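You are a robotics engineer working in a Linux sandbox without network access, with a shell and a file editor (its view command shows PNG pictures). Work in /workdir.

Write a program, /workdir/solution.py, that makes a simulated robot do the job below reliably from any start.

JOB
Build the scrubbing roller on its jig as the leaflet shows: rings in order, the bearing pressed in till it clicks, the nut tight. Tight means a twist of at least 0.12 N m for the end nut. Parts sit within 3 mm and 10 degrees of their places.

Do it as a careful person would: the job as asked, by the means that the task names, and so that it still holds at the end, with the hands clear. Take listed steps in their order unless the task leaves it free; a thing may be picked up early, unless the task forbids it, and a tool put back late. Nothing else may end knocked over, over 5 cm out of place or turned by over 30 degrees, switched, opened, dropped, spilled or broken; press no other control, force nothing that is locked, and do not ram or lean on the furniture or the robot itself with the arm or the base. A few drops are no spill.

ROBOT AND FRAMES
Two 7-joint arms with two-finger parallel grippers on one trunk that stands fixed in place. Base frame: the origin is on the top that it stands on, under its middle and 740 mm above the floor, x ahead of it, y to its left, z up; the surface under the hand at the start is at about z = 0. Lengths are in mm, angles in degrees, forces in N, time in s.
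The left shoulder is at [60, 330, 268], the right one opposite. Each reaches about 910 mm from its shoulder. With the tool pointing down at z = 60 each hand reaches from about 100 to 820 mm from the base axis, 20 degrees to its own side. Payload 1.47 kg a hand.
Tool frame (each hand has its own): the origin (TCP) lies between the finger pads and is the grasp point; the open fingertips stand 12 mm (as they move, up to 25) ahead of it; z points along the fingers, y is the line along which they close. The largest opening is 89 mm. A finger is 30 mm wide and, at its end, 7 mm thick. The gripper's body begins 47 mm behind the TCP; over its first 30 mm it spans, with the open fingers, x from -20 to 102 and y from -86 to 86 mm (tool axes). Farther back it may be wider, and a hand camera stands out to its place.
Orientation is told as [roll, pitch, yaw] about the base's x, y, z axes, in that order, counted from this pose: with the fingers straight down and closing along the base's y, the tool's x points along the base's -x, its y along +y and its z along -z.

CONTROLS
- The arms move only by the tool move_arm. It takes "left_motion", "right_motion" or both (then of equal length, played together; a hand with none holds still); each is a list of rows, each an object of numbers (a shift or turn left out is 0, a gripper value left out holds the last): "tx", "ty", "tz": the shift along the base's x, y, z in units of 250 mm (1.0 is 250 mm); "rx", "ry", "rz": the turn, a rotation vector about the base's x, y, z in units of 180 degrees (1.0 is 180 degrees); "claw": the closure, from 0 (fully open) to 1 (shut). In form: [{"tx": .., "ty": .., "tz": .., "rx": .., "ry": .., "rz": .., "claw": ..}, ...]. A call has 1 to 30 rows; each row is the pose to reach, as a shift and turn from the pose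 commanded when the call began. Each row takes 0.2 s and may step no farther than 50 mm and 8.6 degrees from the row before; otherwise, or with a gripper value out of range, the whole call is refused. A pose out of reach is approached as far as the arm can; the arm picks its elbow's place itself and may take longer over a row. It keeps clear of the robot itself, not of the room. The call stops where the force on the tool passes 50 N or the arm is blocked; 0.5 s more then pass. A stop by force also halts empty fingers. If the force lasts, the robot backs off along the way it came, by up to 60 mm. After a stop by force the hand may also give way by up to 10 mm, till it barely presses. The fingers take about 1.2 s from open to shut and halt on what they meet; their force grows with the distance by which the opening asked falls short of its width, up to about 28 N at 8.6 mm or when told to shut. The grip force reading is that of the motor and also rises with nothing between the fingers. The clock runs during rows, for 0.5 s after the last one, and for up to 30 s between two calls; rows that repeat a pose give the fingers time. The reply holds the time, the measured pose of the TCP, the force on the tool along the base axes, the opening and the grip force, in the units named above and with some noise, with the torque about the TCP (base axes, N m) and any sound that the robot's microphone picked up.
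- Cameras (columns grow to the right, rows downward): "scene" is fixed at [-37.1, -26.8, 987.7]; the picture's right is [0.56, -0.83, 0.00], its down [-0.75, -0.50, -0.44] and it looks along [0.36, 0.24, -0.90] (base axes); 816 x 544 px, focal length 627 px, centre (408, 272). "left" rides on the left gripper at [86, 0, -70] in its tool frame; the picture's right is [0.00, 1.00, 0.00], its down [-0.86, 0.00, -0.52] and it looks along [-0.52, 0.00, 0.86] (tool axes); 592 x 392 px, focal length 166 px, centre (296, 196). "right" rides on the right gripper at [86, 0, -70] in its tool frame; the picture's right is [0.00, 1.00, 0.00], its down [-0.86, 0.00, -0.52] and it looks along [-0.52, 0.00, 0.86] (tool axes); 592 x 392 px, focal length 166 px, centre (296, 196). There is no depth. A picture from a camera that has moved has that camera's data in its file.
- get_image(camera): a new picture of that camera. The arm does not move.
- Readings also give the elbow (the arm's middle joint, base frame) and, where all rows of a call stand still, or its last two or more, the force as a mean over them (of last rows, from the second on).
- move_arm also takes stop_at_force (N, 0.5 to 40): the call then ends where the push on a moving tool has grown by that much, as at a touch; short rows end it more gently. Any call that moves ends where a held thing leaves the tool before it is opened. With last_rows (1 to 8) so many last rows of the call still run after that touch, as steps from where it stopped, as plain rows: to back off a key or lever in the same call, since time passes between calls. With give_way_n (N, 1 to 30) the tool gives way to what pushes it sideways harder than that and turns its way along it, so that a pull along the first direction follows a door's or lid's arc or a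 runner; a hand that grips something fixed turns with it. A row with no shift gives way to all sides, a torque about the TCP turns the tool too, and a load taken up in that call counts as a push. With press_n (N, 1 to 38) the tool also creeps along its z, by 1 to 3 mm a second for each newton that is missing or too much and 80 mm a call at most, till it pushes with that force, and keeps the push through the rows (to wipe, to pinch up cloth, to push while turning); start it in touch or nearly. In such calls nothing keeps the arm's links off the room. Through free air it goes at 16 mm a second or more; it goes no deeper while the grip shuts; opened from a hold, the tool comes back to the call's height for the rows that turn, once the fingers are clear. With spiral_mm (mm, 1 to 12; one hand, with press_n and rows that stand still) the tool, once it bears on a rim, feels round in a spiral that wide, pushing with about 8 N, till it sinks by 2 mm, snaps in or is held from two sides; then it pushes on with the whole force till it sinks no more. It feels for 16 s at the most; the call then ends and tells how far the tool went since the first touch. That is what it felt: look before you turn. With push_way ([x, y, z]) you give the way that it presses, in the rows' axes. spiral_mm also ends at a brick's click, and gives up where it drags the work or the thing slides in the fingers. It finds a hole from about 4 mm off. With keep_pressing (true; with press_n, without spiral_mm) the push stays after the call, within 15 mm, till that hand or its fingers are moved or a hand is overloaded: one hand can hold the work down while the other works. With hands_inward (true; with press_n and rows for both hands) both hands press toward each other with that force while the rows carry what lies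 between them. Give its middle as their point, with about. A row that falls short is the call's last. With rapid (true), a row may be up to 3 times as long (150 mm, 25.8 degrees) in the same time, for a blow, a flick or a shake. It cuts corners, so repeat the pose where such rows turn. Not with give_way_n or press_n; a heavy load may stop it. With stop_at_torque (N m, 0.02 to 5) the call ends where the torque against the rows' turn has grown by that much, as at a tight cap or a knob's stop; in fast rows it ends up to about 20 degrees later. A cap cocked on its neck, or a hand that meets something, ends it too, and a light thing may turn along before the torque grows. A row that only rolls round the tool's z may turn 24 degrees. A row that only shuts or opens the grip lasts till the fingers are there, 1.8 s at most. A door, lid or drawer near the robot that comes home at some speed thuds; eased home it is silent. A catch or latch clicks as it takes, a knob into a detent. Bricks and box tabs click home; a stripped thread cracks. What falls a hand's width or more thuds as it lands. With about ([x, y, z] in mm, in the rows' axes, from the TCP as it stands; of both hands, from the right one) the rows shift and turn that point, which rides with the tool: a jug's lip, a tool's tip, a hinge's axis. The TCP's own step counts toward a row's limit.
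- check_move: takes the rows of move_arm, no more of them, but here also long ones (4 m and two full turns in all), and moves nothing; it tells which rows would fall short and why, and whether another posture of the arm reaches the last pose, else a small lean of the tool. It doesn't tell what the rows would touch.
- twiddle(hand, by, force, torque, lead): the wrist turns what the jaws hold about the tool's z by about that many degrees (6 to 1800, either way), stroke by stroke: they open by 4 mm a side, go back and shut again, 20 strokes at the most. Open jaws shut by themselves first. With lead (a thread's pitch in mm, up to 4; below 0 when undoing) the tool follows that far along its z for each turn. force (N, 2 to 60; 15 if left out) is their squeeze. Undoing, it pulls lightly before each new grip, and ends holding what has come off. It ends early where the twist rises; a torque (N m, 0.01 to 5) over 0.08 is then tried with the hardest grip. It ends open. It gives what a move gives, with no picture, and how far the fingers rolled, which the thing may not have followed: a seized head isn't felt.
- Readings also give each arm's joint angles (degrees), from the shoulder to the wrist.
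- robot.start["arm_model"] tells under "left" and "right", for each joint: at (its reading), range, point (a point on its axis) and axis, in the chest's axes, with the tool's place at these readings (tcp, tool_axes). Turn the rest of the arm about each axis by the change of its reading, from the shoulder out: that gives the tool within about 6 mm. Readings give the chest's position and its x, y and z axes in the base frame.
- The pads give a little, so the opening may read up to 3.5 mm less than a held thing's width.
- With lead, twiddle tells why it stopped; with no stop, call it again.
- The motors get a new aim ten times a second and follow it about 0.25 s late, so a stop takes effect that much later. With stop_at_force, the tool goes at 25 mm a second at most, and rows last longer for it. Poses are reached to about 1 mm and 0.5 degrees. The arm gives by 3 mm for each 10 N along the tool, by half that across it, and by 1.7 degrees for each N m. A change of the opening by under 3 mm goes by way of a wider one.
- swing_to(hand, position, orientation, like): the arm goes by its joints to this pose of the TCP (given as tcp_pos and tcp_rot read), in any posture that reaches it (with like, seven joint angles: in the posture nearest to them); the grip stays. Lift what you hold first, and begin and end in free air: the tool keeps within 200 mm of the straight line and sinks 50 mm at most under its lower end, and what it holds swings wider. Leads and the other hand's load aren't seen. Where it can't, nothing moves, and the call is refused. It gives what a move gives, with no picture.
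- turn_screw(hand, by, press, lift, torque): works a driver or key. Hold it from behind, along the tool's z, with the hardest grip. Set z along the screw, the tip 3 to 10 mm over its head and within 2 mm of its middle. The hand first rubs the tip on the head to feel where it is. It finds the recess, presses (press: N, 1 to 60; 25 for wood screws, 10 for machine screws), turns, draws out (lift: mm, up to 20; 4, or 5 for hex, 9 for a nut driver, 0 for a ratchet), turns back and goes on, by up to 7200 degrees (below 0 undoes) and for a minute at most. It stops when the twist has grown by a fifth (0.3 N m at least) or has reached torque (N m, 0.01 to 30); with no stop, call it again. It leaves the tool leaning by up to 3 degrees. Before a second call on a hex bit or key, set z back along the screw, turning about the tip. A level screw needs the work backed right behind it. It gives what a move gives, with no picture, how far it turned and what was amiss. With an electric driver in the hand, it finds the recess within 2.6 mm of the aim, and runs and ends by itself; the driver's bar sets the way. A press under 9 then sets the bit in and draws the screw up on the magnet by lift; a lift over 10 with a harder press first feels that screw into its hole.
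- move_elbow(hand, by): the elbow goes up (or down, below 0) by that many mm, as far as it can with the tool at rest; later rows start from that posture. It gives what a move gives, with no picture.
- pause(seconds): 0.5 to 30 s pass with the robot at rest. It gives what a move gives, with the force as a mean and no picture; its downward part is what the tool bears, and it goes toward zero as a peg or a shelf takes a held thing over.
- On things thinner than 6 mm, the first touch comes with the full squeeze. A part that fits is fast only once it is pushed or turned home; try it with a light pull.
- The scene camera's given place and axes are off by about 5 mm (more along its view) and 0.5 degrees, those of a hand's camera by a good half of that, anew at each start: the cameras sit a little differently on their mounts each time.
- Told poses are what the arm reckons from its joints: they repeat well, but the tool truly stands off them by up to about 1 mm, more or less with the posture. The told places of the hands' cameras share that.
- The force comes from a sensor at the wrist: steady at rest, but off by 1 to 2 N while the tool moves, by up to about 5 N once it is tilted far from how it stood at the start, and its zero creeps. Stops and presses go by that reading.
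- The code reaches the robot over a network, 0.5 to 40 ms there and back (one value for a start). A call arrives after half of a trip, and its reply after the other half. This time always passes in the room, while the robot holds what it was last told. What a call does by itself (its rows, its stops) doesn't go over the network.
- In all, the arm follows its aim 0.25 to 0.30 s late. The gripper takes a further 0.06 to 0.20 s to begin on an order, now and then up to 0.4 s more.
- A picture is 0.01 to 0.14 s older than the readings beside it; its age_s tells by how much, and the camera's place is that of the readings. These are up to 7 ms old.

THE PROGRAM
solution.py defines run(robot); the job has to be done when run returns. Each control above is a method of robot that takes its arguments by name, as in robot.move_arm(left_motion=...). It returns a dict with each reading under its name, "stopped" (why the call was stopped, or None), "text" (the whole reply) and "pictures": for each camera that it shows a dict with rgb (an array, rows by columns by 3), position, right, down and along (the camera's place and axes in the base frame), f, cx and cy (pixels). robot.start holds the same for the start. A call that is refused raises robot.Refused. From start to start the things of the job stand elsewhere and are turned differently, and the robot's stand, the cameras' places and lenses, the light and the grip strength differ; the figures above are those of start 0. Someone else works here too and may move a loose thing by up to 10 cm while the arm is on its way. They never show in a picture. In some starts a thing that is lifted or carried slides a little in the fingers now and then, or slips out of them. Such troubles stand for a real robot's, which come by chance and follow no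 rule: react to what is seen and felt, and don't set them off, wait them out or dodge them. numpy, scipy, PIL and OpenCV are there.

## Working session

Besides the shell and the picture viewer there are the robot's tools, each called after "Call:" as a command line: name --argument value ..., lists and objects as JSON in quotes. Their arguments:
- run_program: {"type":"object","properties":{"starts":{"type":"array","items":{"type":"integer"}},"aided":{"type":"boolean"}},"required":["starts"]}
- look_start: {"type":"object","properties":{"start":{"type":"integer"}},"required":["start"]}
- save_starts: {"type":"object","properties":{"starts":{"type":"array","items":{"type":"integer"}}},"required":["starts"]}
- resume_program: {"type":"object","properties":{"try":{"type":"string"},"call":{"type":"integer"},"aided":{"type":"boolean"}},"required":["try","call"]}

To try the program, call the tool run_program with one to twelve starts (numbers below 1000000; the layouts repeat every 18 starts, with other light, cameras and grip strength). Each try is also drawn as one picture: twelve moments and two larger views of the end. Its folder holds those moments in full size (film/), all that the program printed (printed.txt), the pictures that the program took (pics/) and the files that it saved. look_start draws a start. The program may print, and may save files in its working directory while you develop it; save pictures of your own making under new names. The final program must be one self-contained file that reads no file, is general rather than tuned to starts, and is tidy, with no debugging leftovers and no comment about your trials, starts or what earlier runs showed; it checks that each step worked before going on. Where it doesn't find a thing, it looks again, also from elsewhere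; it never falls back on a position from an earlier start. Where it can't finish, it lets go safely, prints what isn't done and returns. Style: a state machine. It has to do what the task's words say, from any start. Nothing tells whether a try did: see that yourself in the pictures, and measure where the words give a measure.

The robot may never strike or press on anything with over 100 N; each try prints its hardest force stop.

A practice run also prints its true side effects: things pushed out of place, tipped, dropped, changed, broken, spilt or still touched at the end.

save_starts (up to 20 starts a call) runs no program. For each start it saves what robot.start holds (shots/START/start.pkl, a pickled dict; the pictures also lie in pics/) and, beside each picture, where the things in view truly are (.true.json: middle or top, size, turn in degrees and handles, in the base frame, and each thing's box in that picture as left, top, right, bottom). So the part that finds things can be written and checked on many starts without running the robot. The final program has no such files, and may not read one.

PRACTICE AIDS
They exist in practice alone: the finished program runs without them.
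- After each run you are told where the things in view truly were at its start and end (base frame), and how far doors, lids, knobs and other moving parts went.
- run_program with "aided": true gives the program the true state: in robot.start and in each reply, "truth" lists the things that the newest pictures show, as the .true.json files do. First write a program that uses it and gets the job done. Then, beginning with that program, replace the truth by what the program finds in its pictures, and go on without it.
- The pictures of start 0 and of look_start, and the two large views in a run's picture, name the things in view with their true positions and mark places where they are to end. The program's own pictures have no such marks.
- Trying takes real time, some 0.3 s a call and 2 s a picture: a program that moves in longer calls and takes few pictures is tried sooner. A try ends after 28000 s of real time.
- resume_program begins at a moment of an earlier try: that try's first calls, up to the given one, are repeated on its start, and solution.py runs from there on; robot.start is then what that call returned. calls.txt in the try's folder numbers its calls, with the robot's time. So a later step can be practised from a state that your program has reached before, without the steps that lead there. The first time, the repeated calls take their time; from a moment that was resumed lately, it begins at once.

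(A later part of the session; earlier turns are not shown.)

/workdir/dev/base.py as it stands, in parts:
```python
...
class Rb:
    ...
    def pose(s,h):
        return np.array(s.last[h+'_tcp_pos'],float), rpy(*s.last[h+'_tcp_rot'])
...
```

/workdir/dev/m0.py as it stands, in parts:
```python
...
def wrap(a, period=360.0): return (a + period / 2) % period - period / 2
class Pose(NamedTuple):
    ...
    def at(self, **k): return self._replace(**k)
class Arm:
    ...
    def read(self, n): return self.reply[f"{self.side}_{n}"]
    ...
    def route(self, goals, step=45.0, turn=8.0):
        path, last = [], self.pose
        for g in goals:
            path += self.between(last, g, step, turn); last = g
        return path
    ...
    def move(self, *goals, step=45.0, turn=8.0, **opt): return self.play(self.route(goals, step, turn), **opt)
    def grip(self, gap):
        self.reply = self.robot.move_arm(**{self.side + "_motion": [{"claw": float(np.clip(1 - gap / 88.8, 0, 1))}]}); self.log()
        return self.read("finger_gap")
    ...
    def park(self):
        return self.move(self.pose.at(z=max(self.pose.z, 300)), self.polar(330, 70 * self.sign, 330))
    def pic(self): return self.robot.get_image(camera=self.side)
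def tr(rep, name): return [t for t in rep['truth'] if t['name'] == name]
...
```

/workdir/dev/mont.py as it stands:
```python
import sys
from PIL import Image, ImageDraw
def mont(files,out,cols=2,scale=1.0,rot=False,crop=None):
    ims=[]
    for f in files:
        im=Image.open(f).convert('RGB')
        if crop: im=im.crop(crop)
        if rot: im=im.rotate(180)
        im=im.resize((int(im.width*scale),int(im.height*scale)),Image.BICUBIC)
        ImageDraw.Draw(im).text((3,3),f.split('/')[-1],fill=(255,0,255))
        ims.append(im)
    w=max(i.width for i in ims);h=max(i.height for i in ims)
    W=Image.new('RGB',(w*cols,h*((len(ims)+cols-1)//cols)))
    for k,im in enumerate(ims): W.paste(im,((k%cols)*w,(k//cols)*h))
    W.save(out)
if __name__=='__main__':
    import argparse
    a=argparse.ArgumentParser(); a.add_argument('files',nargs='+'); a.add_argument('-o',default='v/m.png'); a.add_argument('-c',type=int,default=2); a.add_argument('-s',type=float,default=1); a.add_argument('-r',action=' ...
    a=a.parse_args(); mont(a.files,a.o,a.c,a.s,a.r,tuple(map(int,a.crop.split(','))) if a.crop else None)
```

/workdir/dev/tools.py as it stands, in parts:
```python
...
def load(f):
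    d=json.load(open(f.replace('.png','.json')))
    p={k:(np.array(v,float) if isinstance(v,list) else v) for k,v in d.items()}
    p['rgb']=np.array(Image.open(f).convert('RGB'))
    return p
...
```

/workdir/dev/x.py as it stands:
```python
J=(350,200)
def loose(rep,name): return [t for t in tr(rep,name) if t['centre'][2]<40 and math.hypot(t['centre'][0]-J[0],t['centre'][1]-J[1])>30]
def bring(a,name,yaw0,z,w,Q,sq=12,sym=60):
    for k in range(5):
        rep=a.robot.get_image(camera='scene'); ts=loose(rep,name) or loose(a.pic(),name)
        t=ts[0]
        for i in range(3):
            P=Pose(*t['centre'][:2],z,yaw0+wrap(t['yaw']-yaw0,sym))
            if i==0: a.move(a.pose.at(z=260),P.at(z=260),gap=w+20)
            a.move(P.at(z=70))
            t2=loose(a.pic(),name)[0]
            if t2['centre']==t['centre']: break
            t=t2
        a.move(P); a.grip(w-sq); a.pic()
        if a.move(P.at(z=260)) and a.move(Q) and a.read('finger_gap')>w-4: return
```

Call:
run_program --starts '[7]' --aided true

```text
start 7: the program ran to its end; ended at 190 s after 30 calls; force stops 0; side effects: none; picture: runs/013_start7/film.png
truly, at the start (base frame, mm): roller core middle [334.0, 84.0, 94.0], turned 120.0 degrees; climbing ring middle [249.0, 466.0, 8.0], turned 149.0 degrees; blue brush ring middle [491.0, -92.0, 9.0], turned 99.0 degrees; yellow brush ring middle [227.0, 48.0, 9.0], turned -94.0 degrees; blue brush ring middle [452.0, 330.0, 9.0], turned 67.0 degrees; blue brush ring middle [321.0, 331.0, 9.0], turned 81.0 degrees; yellow brush ring middle [355.0, -32.0, 9.0], turned -99.0 degrees; blue brush ring middle [349.0, 430.0, 9.0], turned -160.0 degrees; climbing ring middle [355.0, -135.0, 8.0], turned -79.0 degrees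; end disc middle [448.0, 71.0, 8.0], turned -119.0 degrees; roller bearing middle [358.0, 563.0, 4.0], turned -108.0 degrees; end nut middle [459.0, 201.0, 8.0], turned -74.0 degrees; roller leaflet middle [620.0, 220.0, 133.0], turned -90.0 degrees; carton of skimmer baskets middle [655.0, -200.0, 70.0], turned -94.0 degrees
truly, at the end (base frame, mm): roller core middle [350.0, 200.0, 108.0], turned 145.0 degrees; climbing ring middle [249.0, 466.0, 8.0], turned 149.0 degrees; blue brush ring middle [491.0, -92.0, 9.0], turned 99.0 degrees; yellow brush ring middle [227.0, 48.0, 9.0], turned -94.0 degrees; blue brush ring middle [452.0, 330.0, 9.0], turned 67.0 degrees; blue brush ring middle [321.0, 331.0, 9.0], turned 81.0 degrees; yellow brush ring middle [355.0, -32.0, 9.0], turned -99.0 degrees; blue brush ring middle [349.0, 430.0, 9.0], turned -160.0 degrees; climbing ring middle [355.0, -135.0, 8.0], turned -79.0 degrees; end disc middle [448.0, 71.0, 8.0], turned -119.0 degrees; roller bearing middle [358.0, 563.0, 4.0], turned -108.0 degrees; end nut middle [350.0, 200.0, 202.0], turned 157.0 degrees; roller leaflet middle [620.0, 220.0, 133.0], turned -90.0 degrees
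26.5 24.0 
   TRUTH end nut [350.0, 201.0, 227.0] 17.0 0 [220.0, 235.0]
   TRUTH roller core [350.0, 200.0, 108.0] 150.0 0 [14.0, 202.0]
  42.0 r [350.0, 200.0, 205.0, -90.0, 0.0] -> [350.1, 200.0, 226.4] [-0.1, 0.2, -90.0] F [-0.2, -0.3, 0.4] T [0.01, 0.03, 0.0] gap 26.5 23.7 ["stopped in row 12 (right hand): the force on the tool changed by as much as was asked; the commanded pose now lies on the row's line, as far along as the tool got"]
   TRUTH end nut [350.0, 201.0, 209.0] 17.0 0 [201.0, 217.0]
   TRUTH roller core [350.0, 200.0, 108.0] 150.0 0 [14.0, 202.0]
  82.7 r  -> [349.4, 199.2, 224.3] [-0.7, 0.5, 90.0] F [-0.1, 0.0, -0.3] T [-0.01, 0.0, 0.0] gap 40.3 0.0 ['fingers rolled: 720.0', 'strokes: 5']
   TRUTH end nut [350.0, 200.0, 206.0] 18.0 0 [199.0, 214.0]
   TRUTH roller core [350.0, 200.0, 108.0] 146.0 0 [14.0, 202.0]
   TRUTH roller bearing [358.0, 563.0, 4.0] -108.0 0 [0.0, 8.0]
  132.9 r  -> [348.1, 200.1, 223.3] [0.2, 0.5, 89.9] F [0.1, 0.0, -0.4] T [0.0, 0.02, 0.0] gap 39.7 0.0 ['fingers rolled: 720.0', 'strokes: 5']
   TRUTH end nut [350.0, 200.0, 204.0] 21.0 0 [196.0, 211.0]
   TRUTH roller core [350.0, 200.0, 108.0] 146.0 0 [14.0, 202.0]
   TRUTH roller bearing [358.0, 563.0, 4.0] -108.0 0 [0.0, 8.0]
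  190.1 r  -> [349.3, 199.9, 221.8] [0.4, -1.0, -95.5] F [0.2, 0.2, -0.3] T [-0.02, 0.02, 0.0] gap 40.7 0.1 ['fingers rolled: 590.0', 'strokes: 6', 'stopped: the twist at the wrist rose to the torque asked for']
   TRUTH end nut [350.0, 200.0, 202.0] 157.0 0 [194.0, 209.0]
   TRUTH roller core [350.0, 200.0, 108.0] 145.0 0 [14.0, 202.0]
   TRUTH roller bearing [358.0, 563.0, 4.0] -108.0 0 [0.0, 8.0]
time_s: 190.1
left_tcp_pos: [172.6, 640.1, 330.4]
left_tcp_rot: [0.1, 0.0, -110.2]
left_ft_force: [-0.4, 0.5, 0.3]
left_mean force: [-0.07, 0.44, 0.25]
left_wrist_torque: [-0.07, -0.06, 0.0]
left_finger_gap: 88.8
left_grasp_force: 0.0
left_joint angles: [-20.3, -38.2, -35.3, 126.3, -20.9, 86.6, 21.7]
left_elbow: [-89.0, 307.1, 525.2]
right_tcp_pos: [349.3, 199.9, 221.8]
right_tcp_rot: [0.4, -1.0, -95.5]
right_ft_force: [0.2, 0.2, -0.3]
right_mean force: [0.24, 0.2, -0.29]
right_wrist_torque: [-0.02, 0.02, 0.0]
right_finger_gap: 40.7
right_grasp_force: 0.1
right_joint angles: [42.3, 29.7, 26.2, 80.7, -13.9, 73.5, -14.8]
right_elbow: [182.0, -188.0, 499.0]
chest position: [-0.1, 0.0, 268.0]
chest axes: [[1.0, 0.0, 0.0], [0.0, 1.0, 0.0], [0.0, 0.0, 1.0]]
fingers rolled: 590.0
strokes: 6
stopped: the twist at the wrist rose to the torque asked for
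```

```bash
cd /workdir; ls runs/013_start7 runs/013_start7/pics | head -20; cat > dev/lay.py <<'EOF'
import json,glob,pickle,numpy as np,math
JIG={0:(350,200),1:(350,200),6:(350,200),7:(350,200),10:(350,200),12:(350,200),2:(350,100),15:(350,100),16:(350,100),3:(300,50),5:(300,50),14:(300,50),4:(350,50),8:(350,50),9:(350,-200),13:(350,-200),11:(350,-300),17:(350,150)}
JOB=('roller core','climbing ring','blue brush ring','yellow brush ring','end disc','roller bearing','end nut')
def things(s):
    T={}
    for f in glob.glob(f'shots/{s}/pics/*.true.json'):
        for t in json.load(open(f))['things']: T[(t['name'],tuple(t['centre']))]=t
    return list(T.values())
def boxd(t,p):
    a=math.radians(t['yaw']); d=np.array(p[:2])-t['centre'][:2]
    u=abs(d@[math.cos(a),math.sin(a)])-t['size'][0]/2; v=abs(d@[-math.sin(a),math.cos(a)])-t['size'][1]/2
    return math.hypot(max(u,0),max(v,0))
if __name__=='__main__':
  for s in range(18):
    T=things(s); P=[t for t in T if t['name'] in JOB]
    st=pickle.load(open(f'shots/{s}/start.pkl','rb'))
    cart=min((boxd(c,p['centre']),c['size'][2],p['name'][:8]) for c in T if 'carton' in c['name'] for p in P)
    leaf=min((boxd(c,p['centre']),p['name'][:8]) for c in T if 'roller leaflet' in c['name'] for p in P)
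    pp=min(math.dist(a['centre'][:2],b['centre'][:2]) for a in P for b in P if a is not b)
    jg=min(math.dist(a['centre'][:2],JIG[s]) for a in P)
    core=[p for p in P if p['name']=='roller core']
    print(s,len(P),'carton %.0f %s %s'%cart,'leaf %.0f %s'%leaf,'part-part %.0f jig %.0f'%(pp,jg),'core',core[0]['centre'][:2] if core else None, 'dj %.0f'%math.dist(core[0]['centre'][:2],JIG[s]), st['left_tcp_pos'],st['right_tcp_pos'])
  print(json.dumps(st['arm_model']['left'],default=lambda a:a.tolist())[:1500])
EOF
python3 dev/lay.py
```

```text
runs/013_start7:
calls.txt
film
film.png
pics
printed.txt
solution.py

runs/013_start7/pics:
000_left.json
000_left.png
000_right.json
000_right.png
000_scene.json
000_scene.png
004_scene.json
004_scene.png
014_right.json
014_right.png
015_scene.json
0 12 carton 156 140.0 climbing leaf 59 climbing part-part 79 jig 120 core [395.0, 89.0] dj 120 [428.5, 492.7, 314.5] [388.6, 48.6, 328.8]
1 12 carton 150 140.0 roller c leaf 77 blue bru part-part 77 jig 120 core [478.0, 56.0] dj 193 [397.5, 386.3, 348.6] [462.9, -11.7, 349.4]
2 12 carton 54 80.0 roller b leaf 62 roller b part-part 90 jig 108 core [231.0, 2.0] dj 154 [389.4, 508.8, 279.5] [454.4, 88.4, 268.1]
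3 12 carton 94 80.0 yellow b leaf 58 yellow b part-part 92 jig 119 core [97.0, 1.0] dj 209 [473.4, 246.6, 268.5] [427.6, -176.9, 262.6]
4 12 carton 170 140.0 blue bru leaf 65 roller c part-part 85 jig 85 core [482.0, 54.0] dj 132 [411.3, 211.6, 318.3] [434.9, -158.6, 254.4]
5 12 carton 68 80.0 blue bru leaf 70 end nut part-part 103 jig 125 core [344.0, -187.0] dj 241 [407.2, 219.2, 310.6] [452.5, -199.5, 249.2]
6 12 carton 102 140.0 yellow b leaf 90 climbing part-part 78 jig 127 core [366.0, 66.0] dj 135 [453.4, 452.9, 254.6] [532.7, 17.7, 259.1]
7 12 carton 81 140.0 blue bru leaf 64 end nut part-part 103 jig 109 core [334.0, 84.0] dj 117 [424.6, 324.2, 248.5] [444.5, -129.4, 263.8]Traceback (most recent call last):
  File "/workdir/dev/lay.py", line 17, in <module>
    cart=min((boxd(c,p['centre']),c['size'][2],p['name'][:8]) for c in T if 'carton' in c['name'] for p in P)
ValueError: min() iterable argument is empty
```

```bash
cd /workdir; sed -i "s/cart=min((boxd(c,p\['centre'\]),c\['size'\]\[2\],p\['name'\]\[:8\]) for c in T if 'carton' in c\['name'\] for p in P)/cart=min([(999,0,'')]+[(boxd(c,p['centre']),c['size'][2],p['name'][:8]) for c in T if 'carton' in c['name'] for p in P])/" dev/lay.py; python3 dev/lay.py | tail -11; python3 - <<'EOF'
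import sys; sys.path.insert(0,'dev')
from lay import *
import collections
C=collections.Counter()
for s in range(18):
    for t in things(s):
        if t['name'] not in JOB: C[(t['name'],tuple(t['size']))]+=1
for k,v in C.items(): print(k,v)
for s in (0,5,9,11):
    st=pickle.load(open(f'shots/{s}/start.pkl','rb')); print(st['chest position'], [j['point'] for j in st['arm_model']['left']['joints']][:2] if 'joints' in st['arm_model']['left'] else st['arm_model']['left'].keys(), st['pictures']['scene']['position'], st['pictures']['scene']['f'],st['pictures']['left']['f'])
EOF
```

```text
8 12 carton 999 0  leaf 76 end nut part-part 86 jig 107 core [252.0, 93.0] dj 107 [363.3, 286.8, 314.2] [390.5, -32.2, 277.4]
9 12 carton 146 80.0 end disc leaf 46 end nut part-part 70 jig 114 core [441.0, -358.0] dj 182 [461.2, 36.0, 253.2] [358.2, -293.3, 321.0]
10 12 carton 68 80.0 end disc leaf 46 roller b part-part 101 jig 100 core [488.0, 21.0] dj 226 [400.8, 430.7, 312.2] [462.9, 0.8, 340.8]
11 12 carton 54 80.0 yellow b leaf 66 roller c part-part 85 jig 93 core [469.0, -243.0] dj 132 [389.5, -42.3, 295.8] [186.8, -709.6, 297.6]
12 12 carton 83 140.0 roller c leaf 58 end disc part-part 83 jig 87 core [496.0, -31.0] dj 273 [408.9, 485.4, 327.8] [462.7, -13.3, 317.6]
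13 12 carton 77 140.0 blue bru leaf 50 roller b part-part 98 jig 117 core [390.0, -350.0] dj 155 [390.2, -34.7, 304.8] [365.2, -392.1, 322.1]
14 12 carton 64 80.0 yellow b leaf 92 end disc part-part 79 jig 112 core [130.0, -79.0] dj 213 [461.3, 314.3, 265.3] [444.5, -129.1, 285.8]
15 12 carton 97 140.0 end nut leaf 54 end nut part-part 74 jig 123 core [444.0, -112.0] dj 232 [424.1, 347.8, 287.7] [385.3, -69.8, 297.9]
16 12 carton 76 140.0 blue bru leaf 74 blue bru part-part 71 jig 87 core [190.0, 95.0] dj 160 [389.6, 249.3, 333.3] [384.5, -74.8, 345.0]
17 12 carton 112 140.0 blue bru leaf 48 end nut part-part 73 jig 117 core [434.0, -26.0] dj 195 [352.3, 299.1, 342.5] [462.3, -25.8, 328.8]
{"at": [-50.62, -48.53, 34.88, 128.16, 25.41, 94.35, 156.24], "range": [[-175.0, 175.0], [-116.0, 118.0], [-175.0, 175.0], [-3.0, 181.0], [-175.0, 175.0], [-95.0, 178.0], [-175.0, 175.0]], "point": [[60.0, 330.0, 0.0], [60.0, 330.0, 0.0], [-79.3, 160.3, 194.1], [-38.0, 163.3, 226.3], [283.2, 268.7, 321.6], [283.2, 268.7, 321.6], [352.5, 299.4, 224.4]], "axis": [[0.0, 0.0, -1.0], [-0.773, 0.6344, 0.0], [0.4754, 0.5792, -0.6622], [-0.3939, 0.8132, 0.4285], [-0.9123, -0.4028, -0.0743], [-0.4039, 0.9148, 0.0006], [0.0017, 0.0, 1.0]], "slides": [false, false, false, false, false, false, false], "tcp": [352.3, 299.4, 74.6], "tool_axes": [[-1.0, -0.001, 0.0017], [-0.001, 1.0, 0.0], [-0.0017, 0.0, -1.0]]}
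('carton of backwash hose', (340.0, 180.0, 80.0)) 11
('roller leaflet', (420.0, 193.0, 265.0)) 18
('carton of skimmer baskets', (270.0, 180.0, 140.0)) 14
('valve rotor', (103.0, 101.0, 101.0)) 1
('valve lid', (144.0, 128.0, 56.0)) 1
[0.1, -0.1, 268.0] dict_keys(['at', 'range', 'point', 'axis', 'slides', 'tcp', 'tool_axes']) [-37.1 -26.8 987.7] 627.0 166.2
[-0.1, 0.0, 268.0] dict_keys(['at', 'range', 'point', 'axis', 'slides', 'tcp', 'tool_axes']) [  18.2   34.5 1079.3] 586.9 166.2
[-0.2, 0.1, 267.9] dict_keys(['at', 'range', 'point', 'axis', 'slides', 'tcp', 'tool_axes']) [  16.5   25.6 1042.2] 491.5 166.2
[0.1, 0.1, 268.1] dict_keys(['at', 'range', 'point', 'axis', 'slides', 'tcp', 'tool_axes']) [  93.7 -622.4 1105.3] 517.0 166.2
```

```bash
cd /workdir; cat dev/m0.py > solution.py; cat >> solution.py <<'EOF'
def run(robot):
    L,R=Arm(robot,'left'),Arm(robot,'right')
    L.park(); R.park()
    robot.get_image(camera='scene')
    R.move(Pose(260,0,260,0)); R.pic()
    R.move(Pose(260,-60,260,-90));R.pic()
    for z in (260,155,25):
        for yaw in (-180,-90,0):
            path=[Pose(260,0,z,yaw)]
            rows=R.route(path,150,45)+[Pose(x,0,z,yaw) for x in range(200,20,-10)]
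            t=robot.check_move(right_motion=R.rows(rows))['text']
            print(z,yaw,len(rows)-18,t[:420])
    # side views of the mast
    R.move(Pose(260,-160,300,-30,40)); R.pic()
    R.move(Pose(260,-100,300,-200,0),Pose(260,-100,300,-200,50)); R.pic()
    R.move(Pose(150,-200,300,-200,0),Pose(120,-180,300,-270,-50)); R.pic()
EOF
```

```text
(no output)
```

Call:
run_program --starts '[3]' --aided true

```text
start 3: the program ran to its end; ended at 41 s after 26 calls; force stops 0; side effects: none; picture: runs/014_start3/film.png
truly, at the start (base frame, mm): roller core middle [97.0, 1.0, 94.0], turned 177.0 degrees; climbing ring middle [437.0, -75.0, 8.0], turned -170.0 degrees; blue brush ring middle [337.0, 163.0, 9.0], turned -6.0 degrees; yellow brush ring middle [460.0, 253.0, 9.0], turned 28.0 degrees; blue brush ring middle [349.0, 271.0, 9.0], turned -127.0 degrees; blue brush ring middle [180.0, -150.0, 9.0], turned -65.0 degrees; yellow brush ring middle [44.0, -196.0, 9.0], turned -138.0 degrees; blue brush ring middle [222.0, 259.0, 9.0], turned 134.0 degrees; climbing ring middle [395.0, -259.0, 8.0], turned -107.0 degrees; end disc middle [189.0, 2.0, 8.0], turned -139.0 degrees; roller bearing middle [153.0, 152.0, 4.0], turned 49.0 degrees; end nut middle [356.0, -119.0, 8.0], turned 127.0 degrees; roller leaflet middle [614.0, 50.0, 133.0], turned -90.0 degrees; carton of skimmer baskets middle [605.0, -350.0, 70.0], turned -94.0 degrees; carton of backwash hose middle [605.0, 500.0, 40.0], turned -92.0 degrees
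truly, at the end (base frame, mm): roller core middle [97.0, 1.0, 94.0], turned 177.0 degrees; climbing ring middle [437.0, -75.0, 8.0], turned -170.0 degrees; blue brush ring middle [337.0, 163.0, 9.0], turned -6.0 degrees; yellow brush ring middle [460.0, 253.0, 9.0], turned 28.0 degrees; blue brush ring middle [349.0, 271.0, 9.0], turned -127.0 degrees; blue brush ring middle [180.0, -150.0, 9.0], turned -65.0 degrees; yellow brush ring middle [44.0, -196.0, 9.0], turned -138.0 degrees; blue brush ring middle [222.0, 259.0, 9.0], turned 134.0 degrees; climbing ring middle [395.0, -259.0, 8.0], turned -107.0 degrees; end disc middle [189.0, 2.0, 8.0], turned -139.0 degrees; roller bearing middle [153.0, 152.0, 4.0], turned 49.0 degrees; end nut middle [356.0, -119.0, 8.0], turned 127.0 degrees; valve lid middle [409.0, 755.0, 28.0], turned -90.0 degrees
0] T [-0.02, -0.03, 0.01] gap 88.9 0.1 
  26.4 r [260.0, -60.0, 260.0, -90.0, 0.0] -> [260.2, -60.2, 259.7] [0.0, 0.2, -89.9] F [0.1, -0.2, -0.3] T [0.02, 0.01, 0.0] gap 88.9 0.1 
260 -180 2 every row is in reach
260 -90 1 right hand would fall short: row 18, 19 (row 18: the arm would meet the robot's body; short by 7.0 mm and 0.0 degrees; no clear posture reaches the last pose from here; it does with the tool turned by [0.0, 30.0, 0.0] degrees about the base axes)
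260 0 2 right hand would fall short: row 17, 18, 19, 20 (row 17: the arm would meet the robot's body; short by 4.0 mm and 0.0 degrees; no clear posture reaches the last pose from here; it does with the tool turned by [-30.0, 0.0, 0.0] degrees about the base axes)
155 -180 2 right hand would fall short: row 20 (row 20: the arm would meet the robot's body; short by 9.0 mm and 0.0 degrees; no clear posture reaches the last pose from here; it does with the tool turned by [-11.0, 11.0, 0.0] degrees about the base axes)
155 -90 1 right hand would fall short: row 15, 16, 17, 18, 19 (row 15: the arm would meet the robot's body; short by 5.0 mm and 0.0 degrees; no clear posture reaches the last pose from here)
155 0 2 right hand would fall short: row 15, 16, 17, 18, 19, 20 (row 15: the arm would meet the robot's body; short by 11.0 mm and 0.0 degrees; no clear posture reaches the last pose from here; it does with the tool turned by [-30.0, 0.0, 0.0] degrees about the base axes)
25 -180 2 right hand would fall short: row 17, 18, 19, 20 (row 17: the arm would meet the robot's body; short by 13.0 mm and 0.0 degrees; no clear posture reaches the last pose from here)
25 -90 2 right hand would fall short: row 12, 13, 14, 15, 16, 17, 18, 19, 20 (row 12: the arm would meet the robot's body; short by 10.0 mm and 0.0 degrees; no clear posture reaches the last pose from here)
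25 0 2 right hand would fall short: row 11, 12, 13, 14, 15, 16, 17, 18, 19, 20 (row 11: the arm would meet the robot's body; short by 10.0 mm and 0.0 degrees; no clear posture reaches the last pose from here)
  29.3 r [260.0, -160.0, 300.0, -30.0, 40.0] -> [260.3, -159.6, 299.8] [-0.2, -40.1, -30.0] F [0.4, 0.4, 0.4] T [-0.02, 0.07, -0.06] gap 88.9 0.0 
  36.3 r [260.0, -100.0, 300.0, -200.0, 50.0] -> [260.3, -99.2, 300.0] [-0.4, -49.9, 160.3] F [0.2, -0.2, -1.5] T [0.08, 0.18, -0.01] gap 88.9 0.1 
  40.5 r [120.0, -180.0, 300.0, -270.0, -50.0] -> [120.5, -179.5, 299.6] [-0.3, 50.1, 90.0] F [1.3, 1.1, 0.0] T [-0.11, 0.12, -0.15] gap 88.9 0.1
```

```bash
cd /workdir; ls runs/014_start3/pics/*.png; python3 dev/mont.py $(ls runs/014_start3/pics/*right.png | tail -5) -c 2 -r -o v/m.png
```

```text
runs/014_start3/pics/000_left.png
runs/014_start3/pics/000_right.png
runs/014_start3/pics/000_scene.png
runs/014_start3/pics/007_scene.png
runs/014_start3/pics/011_right.png
runs/014_start3/pics/013_right.png
runs/014_start3/pics/025_right.png
runs/014_start3/pics/029_right.png
runs/014_start3/pics/031_right.png
```

View /workdir/v/m.png

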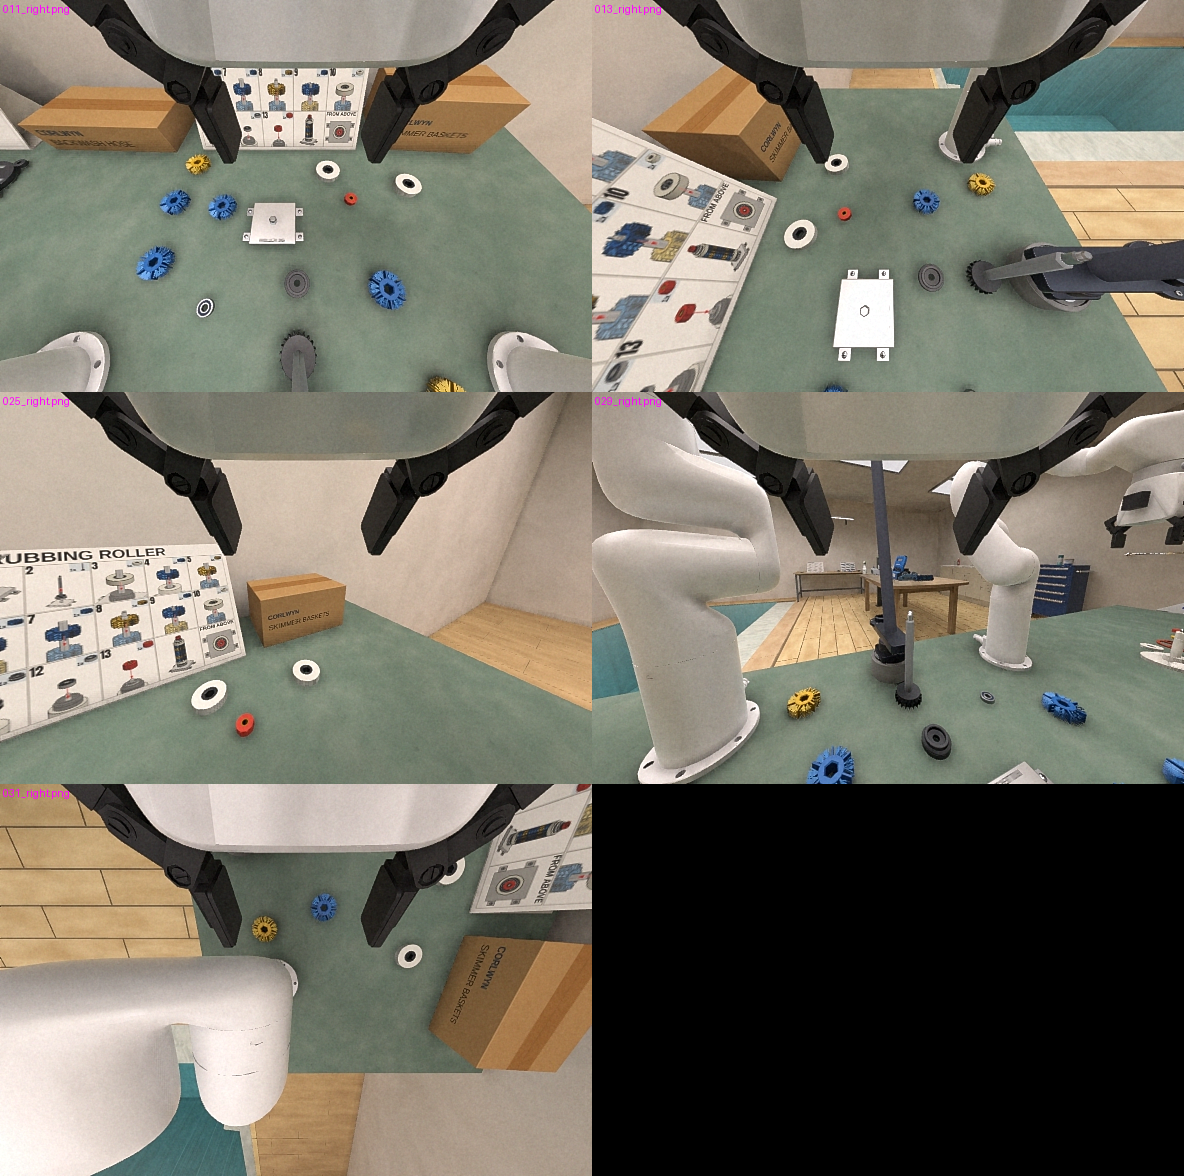

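```bash
cd /workdir; df -h . | tail -1; cat dev/m0.py > solution.py; sed -n '1,15p' dev/x.py >> solution.py; cat >> solution.py <<'EOF'
Arm.log0=Arm.log; Arm.log=lambda s,g=None:None
def st(a,tag,*names):
    rep=a.pic(); print(tag,a.read('tcp_pos'),a.read('tcp_rot')[2],'F',a.read('ft_force'),'gap',a.read('finger_gap'),[l for l in a.reply['text'].split('\n') if l.startswith('heard')],[(t['centre'],t['yaw'],t['tilt']) for n in names for t in tr(rep,n) if math.dist(t['centre'][:2],a.pose[:2])<40])
def run(robot):
    L,R=Arm(robot,'left'),Arm(robot,'right')
    L.park()
    for d in (8,-16,24,30,0):
        t=tr(robot.get_image(camera='scene') if d==8 else R.pic(),'roller core')[0]
        P=Pose(*t['centre'][:2],155,-120+wrap(t['yaw']+120,60)+d)
        if d==8: R.move(P.at(z=235),gap=40); st(R,'hover','roller core')
        R.move(P,step=10,stop_at_force=5); st(R,f'core open {d}','roller core'); R.grip(0); st(R,f'core shut {d}','roller core')
        if d: R.grip(40)
    Q=Pose(*J,260,-90)
    R.move(P.at(z=200),Q.at(z=200))
    for dx,dy,da in ((2,0,0),(0,2,0),(3,0,0),(0,3,0),(0,4.5,0),(0,0,6),(0,0,10),(0,0,15),(0,0,30),(0,0,0)):
        q=Q.at(x=Q.x+dx,y=Q.y+dy,yaw=Q.yaw+da)
        R.move(q.at(z=192)); R.move(q.at(z=165),step=3,stop_at_force=4); st(R,f'peg {dx,dy,da}','roller core')
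        if (dx,dy,da)!=(0,0,0): R.move(R.pose.at(z=195))
    R.grip(40); R.move(Q)
    for name,z,w in (('blue brush ring',23,56),('climbing ring',23,57),('end disc',24,44),('end nut',24.5,27)):
        for d in (10,20,30):
            ts=loose(robot.get_image(camera='scene') if d==10 else R.pic(),name)
            t=min(ts,key=lambda t:math.dist(t['centre'][:2],(350,-150) if d==10 else R.pose[:2]))
            P=Pose(*t['centre'][:2],z,-180+wrap(t['yaw']+180,60)+d)
            if d==10: R.move(R.pose.at(z=260),P.at(z=260),gap=w+20); R.move(P.at(z=63)); st(R,'hover',name)
            R.move(P,step=10,stop_at_force=5); st(R,f'{name} open {d}',name); R.grip(w-12); st(R,f'{name} shut {d}',name); R.grip(w+20)
        R.move(R.pose.at(z=260))
    bring(R,'yellow brush ring',-150,23,57,Q)
    for dx,dy,da in ((2,0,0),(0,3,0),(0,4,0),(0,5.5,0),(0,0,6),(0,0,10),(0,0,15),(0,0,20),(0,0,30),(0,0,0)):
        q=Q.at(x=Q.x+dx,y=Q.y+dy,yaw=Q.yaw+da)
        R.move(q.at(z=235)); R.move(q.at(z=170),step=5,stop_at_force=4); st(R,f'ring {dx,dy,da}','yellow brush ring','roller core')
        if (dx,dy,da)!=(0,0,0): R.move(R.pose.at(z=240))
    R.grip(76); st(R,'released','yellow brush ring'); R.move(Q)
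    for name,z,w in (('end disc',24,44),('roller bearing',25.5,26),('end nut',24.5,27)):
        a=R
        if name=='roller bearing': R.park(); a=L; Q=Q.at(yaw=-210)
        if name=='end nut': L.park(); Q=Q.at(yaw=-90)
        bring(a,name,-170,z,w,Q,sym=20)
        home=[t for t in tr(a.pic(),name)]
        for dx,dy in ((0,0),(1.5,0),(0,1.5),(0,-2.5),(2.5,0),(0,3.5)):
            q=Q.at(x=Q.x+dx,y=Q.y+dy)
            a.move(q.at(z=238)); a.move(q.at(z=z+190),step=3,stop_at_force=4); st(a,f'{name} {dx,dy}',name,'roller core')
            a.move(a.pose.at(z=240))
        sp={'end disc':(448,71),'roller bearing':(358,563),'end nut':(459,201)}[name]
        p=Pose(*sp,260,-170); a.move(Q,p,p.at(z=60)); a.move(p.at(z=z+1),step=10,stop_at_force=4); a.grip(w+20); a.move(p)
EOF
```

```text
/dev/vda        252G  1.6G   80G   2% /
```

Call:
run_program --starts '[7]' --aided true

```text
start 7: the program ran to its end; ended at 355 s after 332 calls; force stops 0; side effects: none; picture: runs/015_start7/film.png
truly, at the start (base frame, mm): roller core middle [334.0, 84.0, 94.0], turned 120.0 degrees; climbing ring middle [249.0, 466.0, 8.0], turned 149.0 degrees; blue brush ring middle [491.0, -92.0, 9.0], turned 99.0 degrees; yellow brush ring middle [227.0, 48.0, 9.0], turned -94.0 degrees; blue brush ring middle [452.0, 330.0, 9.0], turned 67.0 degrees; blue brush ring middle [321.0, 331.0, 9.0], turned 81.0 degrees; yellow brush ring middle [355.0, -32.0, 9.0], turned -99.0 degrees; blue brush ring middle [349.0, 430.0, 9.0], turned -160.0 degrees; climbing ring middle [355.0, -135.0, 8.0], turned -79.0 degrees; end disc middle [448.0, 71.0, 8.0], turned -119.0 degrees; roller bearing middle [358.0, 563.0, 4.0], turned -108.0 degrees; end nut middle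 [459.0, 201.0, 8.0], turned -74.0 degrees; roller leaflet middle [620.0, 220.0, 133.0], turned -90.0 degrees; carton of skimmer baskets middle [655.0, -200.0, 70.0], turned -94.0 degrees
truly, at the end (base frame, mm): roller core middle [468.0, 208.0, 94.0], turned 71.0 degrees; climbing ring middle [249.0, 466.0, 8.0], turned 149.0 degrees; blue brush ring middle [491.0, -92.0, 9.0], turned 99.0 degrees; yellow brush ring middle [468.0, 208.0, 29.0], turned -110.0 degrees; blue brush ring middle [452.0, 330.0, 9.0], turned 67.0 degrees; blue brush ring middle [321.0, 331.0, 9.0], turned 81.0 degrees; yellow brush ring middle [355.0, -32.0, 9.0], turned -99.0 degrees; blue brush ring middle [349.0, 430.0, 9.0], turned -160.0 degrees; climbing ring middle [355.0, -133.0, 8.0], turned -79.0 degrees; end disc middle [448.0, 70.0, 8.0], turned -109.0 degrees; roller bearing middle [358.0, 563.0, 4.0], turned -96.0 degrees; end nut middle [468.0, 208.0, 195.0], turned -68.0 degrees; roller leaflet middle [620.0, 220.0, 133.0], turned -90.0 degrees; valve rotor middle [290.0, 890.0, 50.0], turned -60.0 degrees
 F [0.5, 0.1, -0.3] gap 44.7 [] [([351.0, 200.0, 198.0], -30.0, 0), ([350.0, 200.0, 108.0], 152.0, 0)]
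end disc (0, 1.5) [349.3, 201.7, 213.3] -90.1 F [0.2, 0.5, -0.3] gap 44.7 [] [([349.0, 201.0, 198.0], -30.0, 0), ([350.0, 200.0, 108.0], 152.0, 0)]
end disc (0, -2.5) [349.3, 197.3, 213.2] -90.1 F [0.4, 0.3, -0.3] gap 44.7 [] [([349.0, 197.0, 198.0], -30.0, 0), ([350.0, 200.0, 108.0], 152.0, 0)]
end disc (2.5, 0) [351.9, 200.3, 213.6] -90.1 F [0.3, 0.2, -0.2] gap 44.7 [] [([352.0, 200.0, 198.0], -30.0, 0), ([350.0, 200.0, 108.0], 152.0, 0)]
end disc (0, 3.5) [349.9, 204.2, 218.0] -90.1 F [0.2, -0.1, 0.4] gap 44.7 [] [([350.0, 204.0, 202.0], -30.0, 1), ([350.0, 200.0, 108.0], 152.0, 0)]
roller bearing (0, 0) [350.1, 200.1, 216.0] 149.7 F [-0.1, 0.2, -0.2] gap 26.0 [] [([351.0, 200.0, 194.0], -150.0, 0), ([350.0, 200.0, 108.0], 152.0, 0)]
roller bearing (1.5, 0) [351.7, 199.8, 226.3] 149.7 F [0.0, 0.3, -0.4] gap 26.0 [] [([352.0, 199.0, 205.0], -150.0, 5), ([350.0, 200.0, 108.0], 152.0, 0)]
roller bearing (0, 1.5) [349.9, 201.4, 215.5] 150.2 F [-0.1, -0.2, -0.1] gap 26.0 [] [([350.0, 201.0, 194.0], -149.0, 5), ([350.0, 201.0, 108.0], 152.0, 0)]
roller bearing (0, -2.5) [350.2, 197.5, 226.1] 150.2 F [0.2, 0.3, 0.3] gap 26.0 [] [([351.0, 197.0, 205.0], -149.0, 5), ([350.0, 200.0, 108.0], 152.0, 0)]
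roller bearing (2.5, 0) [352.8, 200.1, 226.4] 149.7 F [-0.3, 0.1, 1.0] gap 26.0 [] [([353.0, 200.0, 205.0], -150.0, 5), ([350.0, 200.0, 108.0], 152.0, 0)]
roller bearing (0, 3.5) [349.6, 203.6, 227.8] 150.2 F [-0.2, 0.4, -0.3] gap 26.0 [] [([350.0, 203.0, 206.0], -149.0, 3), ([350.0, 200.0, 108.0], 152.0, 0)]
end nut (0, 0) [350.1, 200.0, 226.4] -89.8 F [0.3, 0.4, 0.4] gap 27.3 [] [([350.0, 200.0, 209.0], 11.0, 0), ([350.0, 200.0, 108.0], 152.0, 0)]
end nut (1.5, 0) [351.2, 200.6, 226.6] -89.8 F [-0.4, 0.2, 0.2] gap 27.3 [] [([351.0, 201.0, 209.0], 12.0, 0), ([351.0, 200.0, 108.0], 152.0, 0)]
end nut (0, 1.5) [350.5, 201.7, 226.2] -89.8 F [0.4, 0.4, 0.2] gap 26.9 [] [([351.0, 202.0, 209.0], 13.0, 1), ([350.0, 201.0, 108.0], 153.0, 1)]
end nut (0, -2.5) [349.8, 197.5, 226.2] -90.3 F [0.5, 0.6, 0.4] gap 26.9 [] [([350.0, 198.0, 209.0], 14.0, 1), ([350.0, 199.0, 108.0], 154.0, 1)]
end nut (2.5, 0) [352.3, 199.3, 226.1] -89.8 F [-0.9, 0.2, 0.4] gap 26.5 [] [([352.0, 200.0, 209.0], 16.0, 1), ([351.0, 200.0, 108.0], 154.0, 1)]
end nut (0, 3.5) [349.8, 203.6, 226.3] -90.2 F [0.3, 0.0, -1.6] gap 26.5 [] [([350.0, 204.0, 209.0], 16.0, 1), ([350.0, 202.0, 108.0], 154.0, 1)]
```

```bash
cd /workdir; head -64 runs/015_start7/printed.txt | cut -c1-200
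```

```text
hover [333.3, 84.2, 234.9] -112.3 F [-0.1, 0.3, -0.1] gap 40.3 [] [([334.0, 84.0, 94.0], 120.0, 0)]
core open 8 [333.9, 84.3, 154.9] -112.1 F [0.0, -0.1, -0.2] gap 40.3 [] [([334.0, 84.0, 94.0], 120.0, 0)]
core shut 8 [333.9, 84.3, 154.9] -112.1 F [0.0, -0.2, 0.0] gap 14.1 [] [([334.0, 84.0, 94.0], 128.0, 0)]
core open -16 [334.3, 82.7, 154.6] -128.0 F [0.1, 0.0, -0.1] gap 40.3 [] [([334.0, 83.0, 94.0], 128.0, 0)]
core shut -16 [334.1, 83.6, 154.7] -127.9 F [0.1, 0.0, 0.1] gap 15.5 [] [([334.0, 83.0, 94.0], 128.0, 0)]
core open 24 [333.8, 83.1, 154.7] -87.8 F [-0.1, 0.2, -0.4] gap 39.7 [] [([334.0, 83.0, 94.0], 128.0, 0)]
core shut 24 [334.0, 83.2, 154.9] -87.9 F [0.0, 0.1, -0.2] gap 16.0 [] [([334.0, 83.0, 94.0], 128.0, 0)]
core open 30 [334.0, 83.2, 154.8] -81.9 F [0.0, 0.0, 0.1] gap 39.9 [] [([334.0, 83.0, 94.0], 128.0, 0)]
core shut 30 [334.0, 83.2, 154.8] -81.9 F [0.1, 0.0, 0.0] gap 16.0 [] [([334.0, 83.0, 94.0], 128.0, 0)]
core open 0 [334.1, 83.2, 154.6] -112.0 F [0.0, 0.2, -0.1] gap 39.9 [] [([334.0, 83.0, 94.0], 128.0, 0)]
core shut 0 [334.1, 83.2, 154.6] -112.0 F [0.1, 0.0, -0.1] gap 14.1 [] [([334.0, 83.0, 94.0], 128.0, 0)]
peg (2, 0, 0) [351.3, 200.1, 169.0] -90.2 F [-0.9, -0.3, 0.4] gap 14.1 [] [([351.0, 200.0, 108.0], 150.0, 0)]
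peg (0, 2, 0) [350.3, 202.2, 169.2] -89.7 F [-0.1, -0.4, 0.0] gap 14.1 [] [([350.0, 202.0, 108.0], 150.0, 1)]
peg (3, 0, 0) [353.5, 199.7, 169.3] -90.2 F [-1.1, 0.5, 0.2] gap 14.1 [] [([352.0, 200.0, 108.0], 150.0, 1)]
peg (0, 3, 0) [349.7, 203.1, 169.0] -90.1 F [-0.3, -0.2, 0.2] gap 14.1 [] [([350.0, 202.0, 108.0], 150.0, 1)]
peg (0, 4.5, 0) [350.3, 204.8, 169.5] -90.1 F [0.1, -0.1, 0.3] gap 14.1 [] [([350.0, 203.0, 109.0], 150.0, 2)]
peg (0, 0, 6) [350.0, 200.2, 180.0] -84.0 F [0.5, 0.3, 0.3] gap 14.1 [] [([350.0, 200.0, 119.0], 156.0, 0)]
peg (0, 0, 10) [349.8, 200.4, 180.6] -79.8 F [0.6, 0.2, 0.3] gap 14.1 [] [([350.0, 200.0, 120.0], 160.0, 0)]
peg (0, 0, 15) [350.2, 200.0, 180.6] -74.9 F [0.0, 0.0, 0.2] gap 14.1 [] [([350.0, 200.0, 120.0], 165.0, 0)]
peg (0, 0, 30) [349.9, 199.6, 180.8] -60.3 F [0.2, 0.1, 0.2] gap 14.1 [] [([350.0, 200.0, 120.0], 180.0, 0)]
peg (0, 0, 0) [350.1, 199.7, 168.5] -89.4 F [0.1, -0.2, 0.4] gap 14.1 [] [([350.0, 200.0, 108.0], 151.0, 0)]
hover [495.7, -91.2, 70.7] 168.3 F [2.6, -1.3, 10.6] gap 76.4 [] [([491.0, -92.0, 9.0], 99.0, 0)]
blue brush ring open 10 [497.0, -91.5, 69.5] 168.1 F [-0.7, 0.2, 1.9] gap 76.4 [] [([491.0, -92.0, 9.0], 99.0, 0)]
blue brush ring shut 10 [496.3, -91.6, 70.1] 168.1 F [0.6, -0.3, 1.6] gap 44.3 [] [([491.0, -92.0, 9.0], 99.0, 0)]
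blue brush ring open 20 [496.0, -91.3, 69.8] 168.1 F [-0.1, -0.3, 0.9] gap 76.4 [] [([491.0, -92.0, 9.0], 99.0, 0)]
blue brush ring shut 20 [496.2, -91.4, 70.3] 168.4 F [-0.5, -0.5, 1.6] gap 44.3 [] [([491.0, -92.0, 9.0], 99.0, 0)]
blue brush ring open 30 [496.9, -91.6, 69.8] 168.4 F [0.3, -0.2, -0.2] gap 76.4 [] [([491.0, -92.0, 9.0], 99.0, 0)]
blue brush ring shut 30 [496.7, -91.2, 70.2] 168.5 F [-0.6, -0.4, 1.4] gap 44.3 [] [([491.0, -92.0, 9.0], 99.0, 0)]
hover [355.3, -134.1, 63.4] 170.7 F [0.6, 0.2, 0.3] gap 76.4 [] [([355.0, -135.0, 8.0], -79.0, 0)]
climbing ring open 10 [354.4, -134.7, 22.5] 170.7 F [0.3, 0.0, -0.1] gap 76.4 [] [([355.0, -135.0, 8.0], -79.0, 0)]
climbing ring shut 10 [354.2, -134.6, 23.4] 170.7 F [0.2, 0.1, 0.6] gap 58.0 [] [([355.0, -135.0, 8.0], -79.0, 0)]
climbing ring open 20 [354.2, -134.3, 22.5] -179.2 F [0.3, 0.0, -0.1] gap 76.9 [] [([355.0, -135.0, 8.0], -79.0, 0)]
climbing ring shut 20 [354.3, -134.3, 22.6] -179.3 F [0.2, 0.0, 0.3] gap 57.1 [] [([355.0, -134.0, 8.0], -79.0, 0)]
climbing ring open 30 [354.5, -133.5, 22.7] -169.1 F [0.3, 0.2, 0.1] gap 77.3 [] [([355.0, -134.0, 8.0], -79.0, 0)]
climbing ring shut 30 [354.5, -133.4, 22.6] -169.1 F [0.2, -0.3, 0.0] gap 58.0 [] [([355.0, -133.0, 8.0], -79.0, 0)]
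hover [448.4, 72.3, 63.8] -169.1 F [0.2, 0.4, 0.1] gap 64.0 [] [([448.0, 71.0, 8.0], -119.0, 0)]
end disc open 10 [447.4, 71.4, 23.9] -169.1 F [0.0, -0.1, 0.0] gap 64.0 [] [([448.0, 71.0, 8.0], -119.0, 0)]
end disc shut 10 [447.4, 71.3, 24.1] -169.1 F [0.3, -0.3, 0.5] gap 44.7 [] [([448.0, 71.0, 8.0], -119.0, 0)]
end disc open 20 [447.3, 71.4, 23.9] -159.0 F [0.0, 0.2, 0.1] gap 63.6 [] [([448.0, 71.0, 8.0], -119.0, 0)]
end disc shut 20 [447.4, 71.5, 24.2] -159.0 F [0.5, -0.1, 0.5] gap 43.7 [] [([448.0, 71.0, 8.0], -119.0, 0)]
end disc open 30 [447.4, 71.5, 24.1] -149.1 F [0.2, -0.2, -0.1] gap 64.0 [] [([448.0, 71.0, 8.0], -119.0, 0)]
end disc shut 30 [447.4, 71.5, 24.2] -149.2 F [0.0, -0.2, 0.0] gap 44.1 [] [([448.0, 71.0, 8.0], -119.0, 0)]
hover [458.1, 201.7, 63.9] 175.8 F [0.3, 0.1, -0.3] gap 47.2 [] [([459.0, 201.0, 8.0], -74.0, 0)]
end nut open 10 [459.1, 201.8, 24.3] 175.8 F [0.2, 0.1, -0.2] gap 47.2 [] [([459.0, 201.0, 8.0], -74.0, 0)]
end nut shut 10 [459.2, 201.6, 25.4] 175.8 F [1.1, 0.0, 2.2] gap 26.5 [] [([459.0, 202.0, 8.0], -74.0, 0)]
end nut open 20 [458.7, 202.2, 24.5] -174.2 F [0.0, 0.2, -0.1] gap 46.4 [] [([459.0, 202.0, 8.0], -74.0, 0)]
end nut shut 20 [459.4, 202.2, 25.3] -174.2 F [1.2, -0.8, 1.8] gap 27.3 [] [([459.0, 202.0, 8.0], -74.0, 0)]
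end nut open 30 [457.4, 202.7, 24.5] -164.0 F [0.1, 0.0, -0.1] gap 47.2 [] [([458.0, 202.0, 8.0], -74.0, 0)]
end nut shut 30 [457.9, 202.8, 25.4] -164.0 F [1.0, -0.4, 2.4] gap 27.5 [] [([458.0, 203.0, 8.0], -74.0, 0)]
ring (2, 0, 0) [351.2, 200.6, 169.1] -90.3 F [0.0, 0.1, -0.4] gap 56.1 [] [([351.0, 201.0, 156.0], -30.0, 0), ([351.0, 200.0, 108.0], 151.0, 1)]
ring (0, 3, 0) [349.9, 203.3, 169.8] -90.3 F [0.4, 0.0, -0.1] gap 56.1 [] [([350.0, 203.0, 156.0], -30.0, 0), ([350.0, 202.0, 109.0], 151.0, 1)]
ring (0, 4, 0) [349.8, 203.8, 169.5] -90.3 F [0.3, 0.0, -0.2] gap 56.1 [] [([350.0, 204.0, 156.0], -30.0, 0), ([350.0, 203.0, 109.0], 151.0, 2)]
ring (0, 5.5, 0) [349.7, 205.7, 169.6] -90.3 F [0.2, -0.1, -0.1] gap 56.1 [] [([350.0, 206.0, 156.0], -30.0, 0), ([350.0, 204.0, 109.0], 151.0, 3)]
ring (0, 0, 6) [350.0, 200.5, 169.6] -84.2 F [0.4, 0.2, -0.4] gap 56.1 [] [([350.0, 201.0, 156.0], -24.0, 0), ([350.0, 200.0, 108.0], 151.0, 0)]
ring (0, 0, 10) [349.9, 200.3, 201.0] -80.1 F [0.4, 0.1, 0.4] gap 56.1 [] [([350.0, 201.0, 187.0], -20.0, 0), ([350.0, 200.0, 108.0], 152.0, 0)]
ring (0, 0, 15) [350.4, 200.8, 201.3] -75.2 F [0.4, 0.0, 0.5] gap 56.1 [] [([350.0, 201.0, 188.0], -15.0, 1), ([350.0, 201.0, 108.0], 152.0, 1)]
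ring (0, 0, 20) [349.8, 199.5, 201.7] -69.8 F [0.5, 0.0, 0.4] gap 56.1 [] [([350.0, 200.0, 188.0], -10.0, 1), ([350.0, 200.0, 108.0], 152.0, 0)]
ring (0, 0, 30) [350.1, 199.6, 201.7] -60.0 F [0.6, 0.1, 0.5] gap 56.1 [] [([350.0, 200.0, 188.0], 0.0, 1), ([350.0, 200.0, 108.0], 152.0, 0)]
ring (0, 0, 0) [349.5, 200.2, 169.8] -90.0 F [0.4, -0.1, -0.3] gap 56.1 [] [([350.0, 200.0, 153.0], -30.0, 0), ([350.0, 200.0, 108.0], 152.0, 0)]
released [349.4, 200.2, 169.9] -90.0 F [0.3, 0.0, 0.1] gap 76.0 ['heard: thud'] [([350.0, 200.0, 43.0], -26.0, 0)]
end disc (0, 0) [349.8, 200.4, 214.0] -90.1 F [0.2, 0.1, -0.2] gap 44.7 [] [([350.0, 200.0, 198.0], -30.0, 0), ([350.0, 200.0, 108.0], 152.0, 0)]
end disc (1.5, 0) [350.9, 200.3, 213.9] -90.1 F [0.5, 0.1, -0.3] gap 44.7 [] [([351.0, 200.0, 198.0], -30.0, 0), ([350.0, 200.0, 108.0], 152.0, 0)]
end disc (0, 1.5) [349.3, 201.7, 213.3] -90.1 F [0.2, 0.5, -0.3] gap 44.7 [] [([349.0, 201.0, 198.0], -30.0, 0), ([350.0, 200.0, 108.0], 152.0, 0)]
end disc (0, -2.5) [349.3, 197.3, 213.2] -90.1 F [0.4, 0.3, -0.3] gap 44.7 [] [([349.0, 197.0, 198.0], -30.0, 0), ([350.0, 200.0, 108.0], 152.0, 0)]
```

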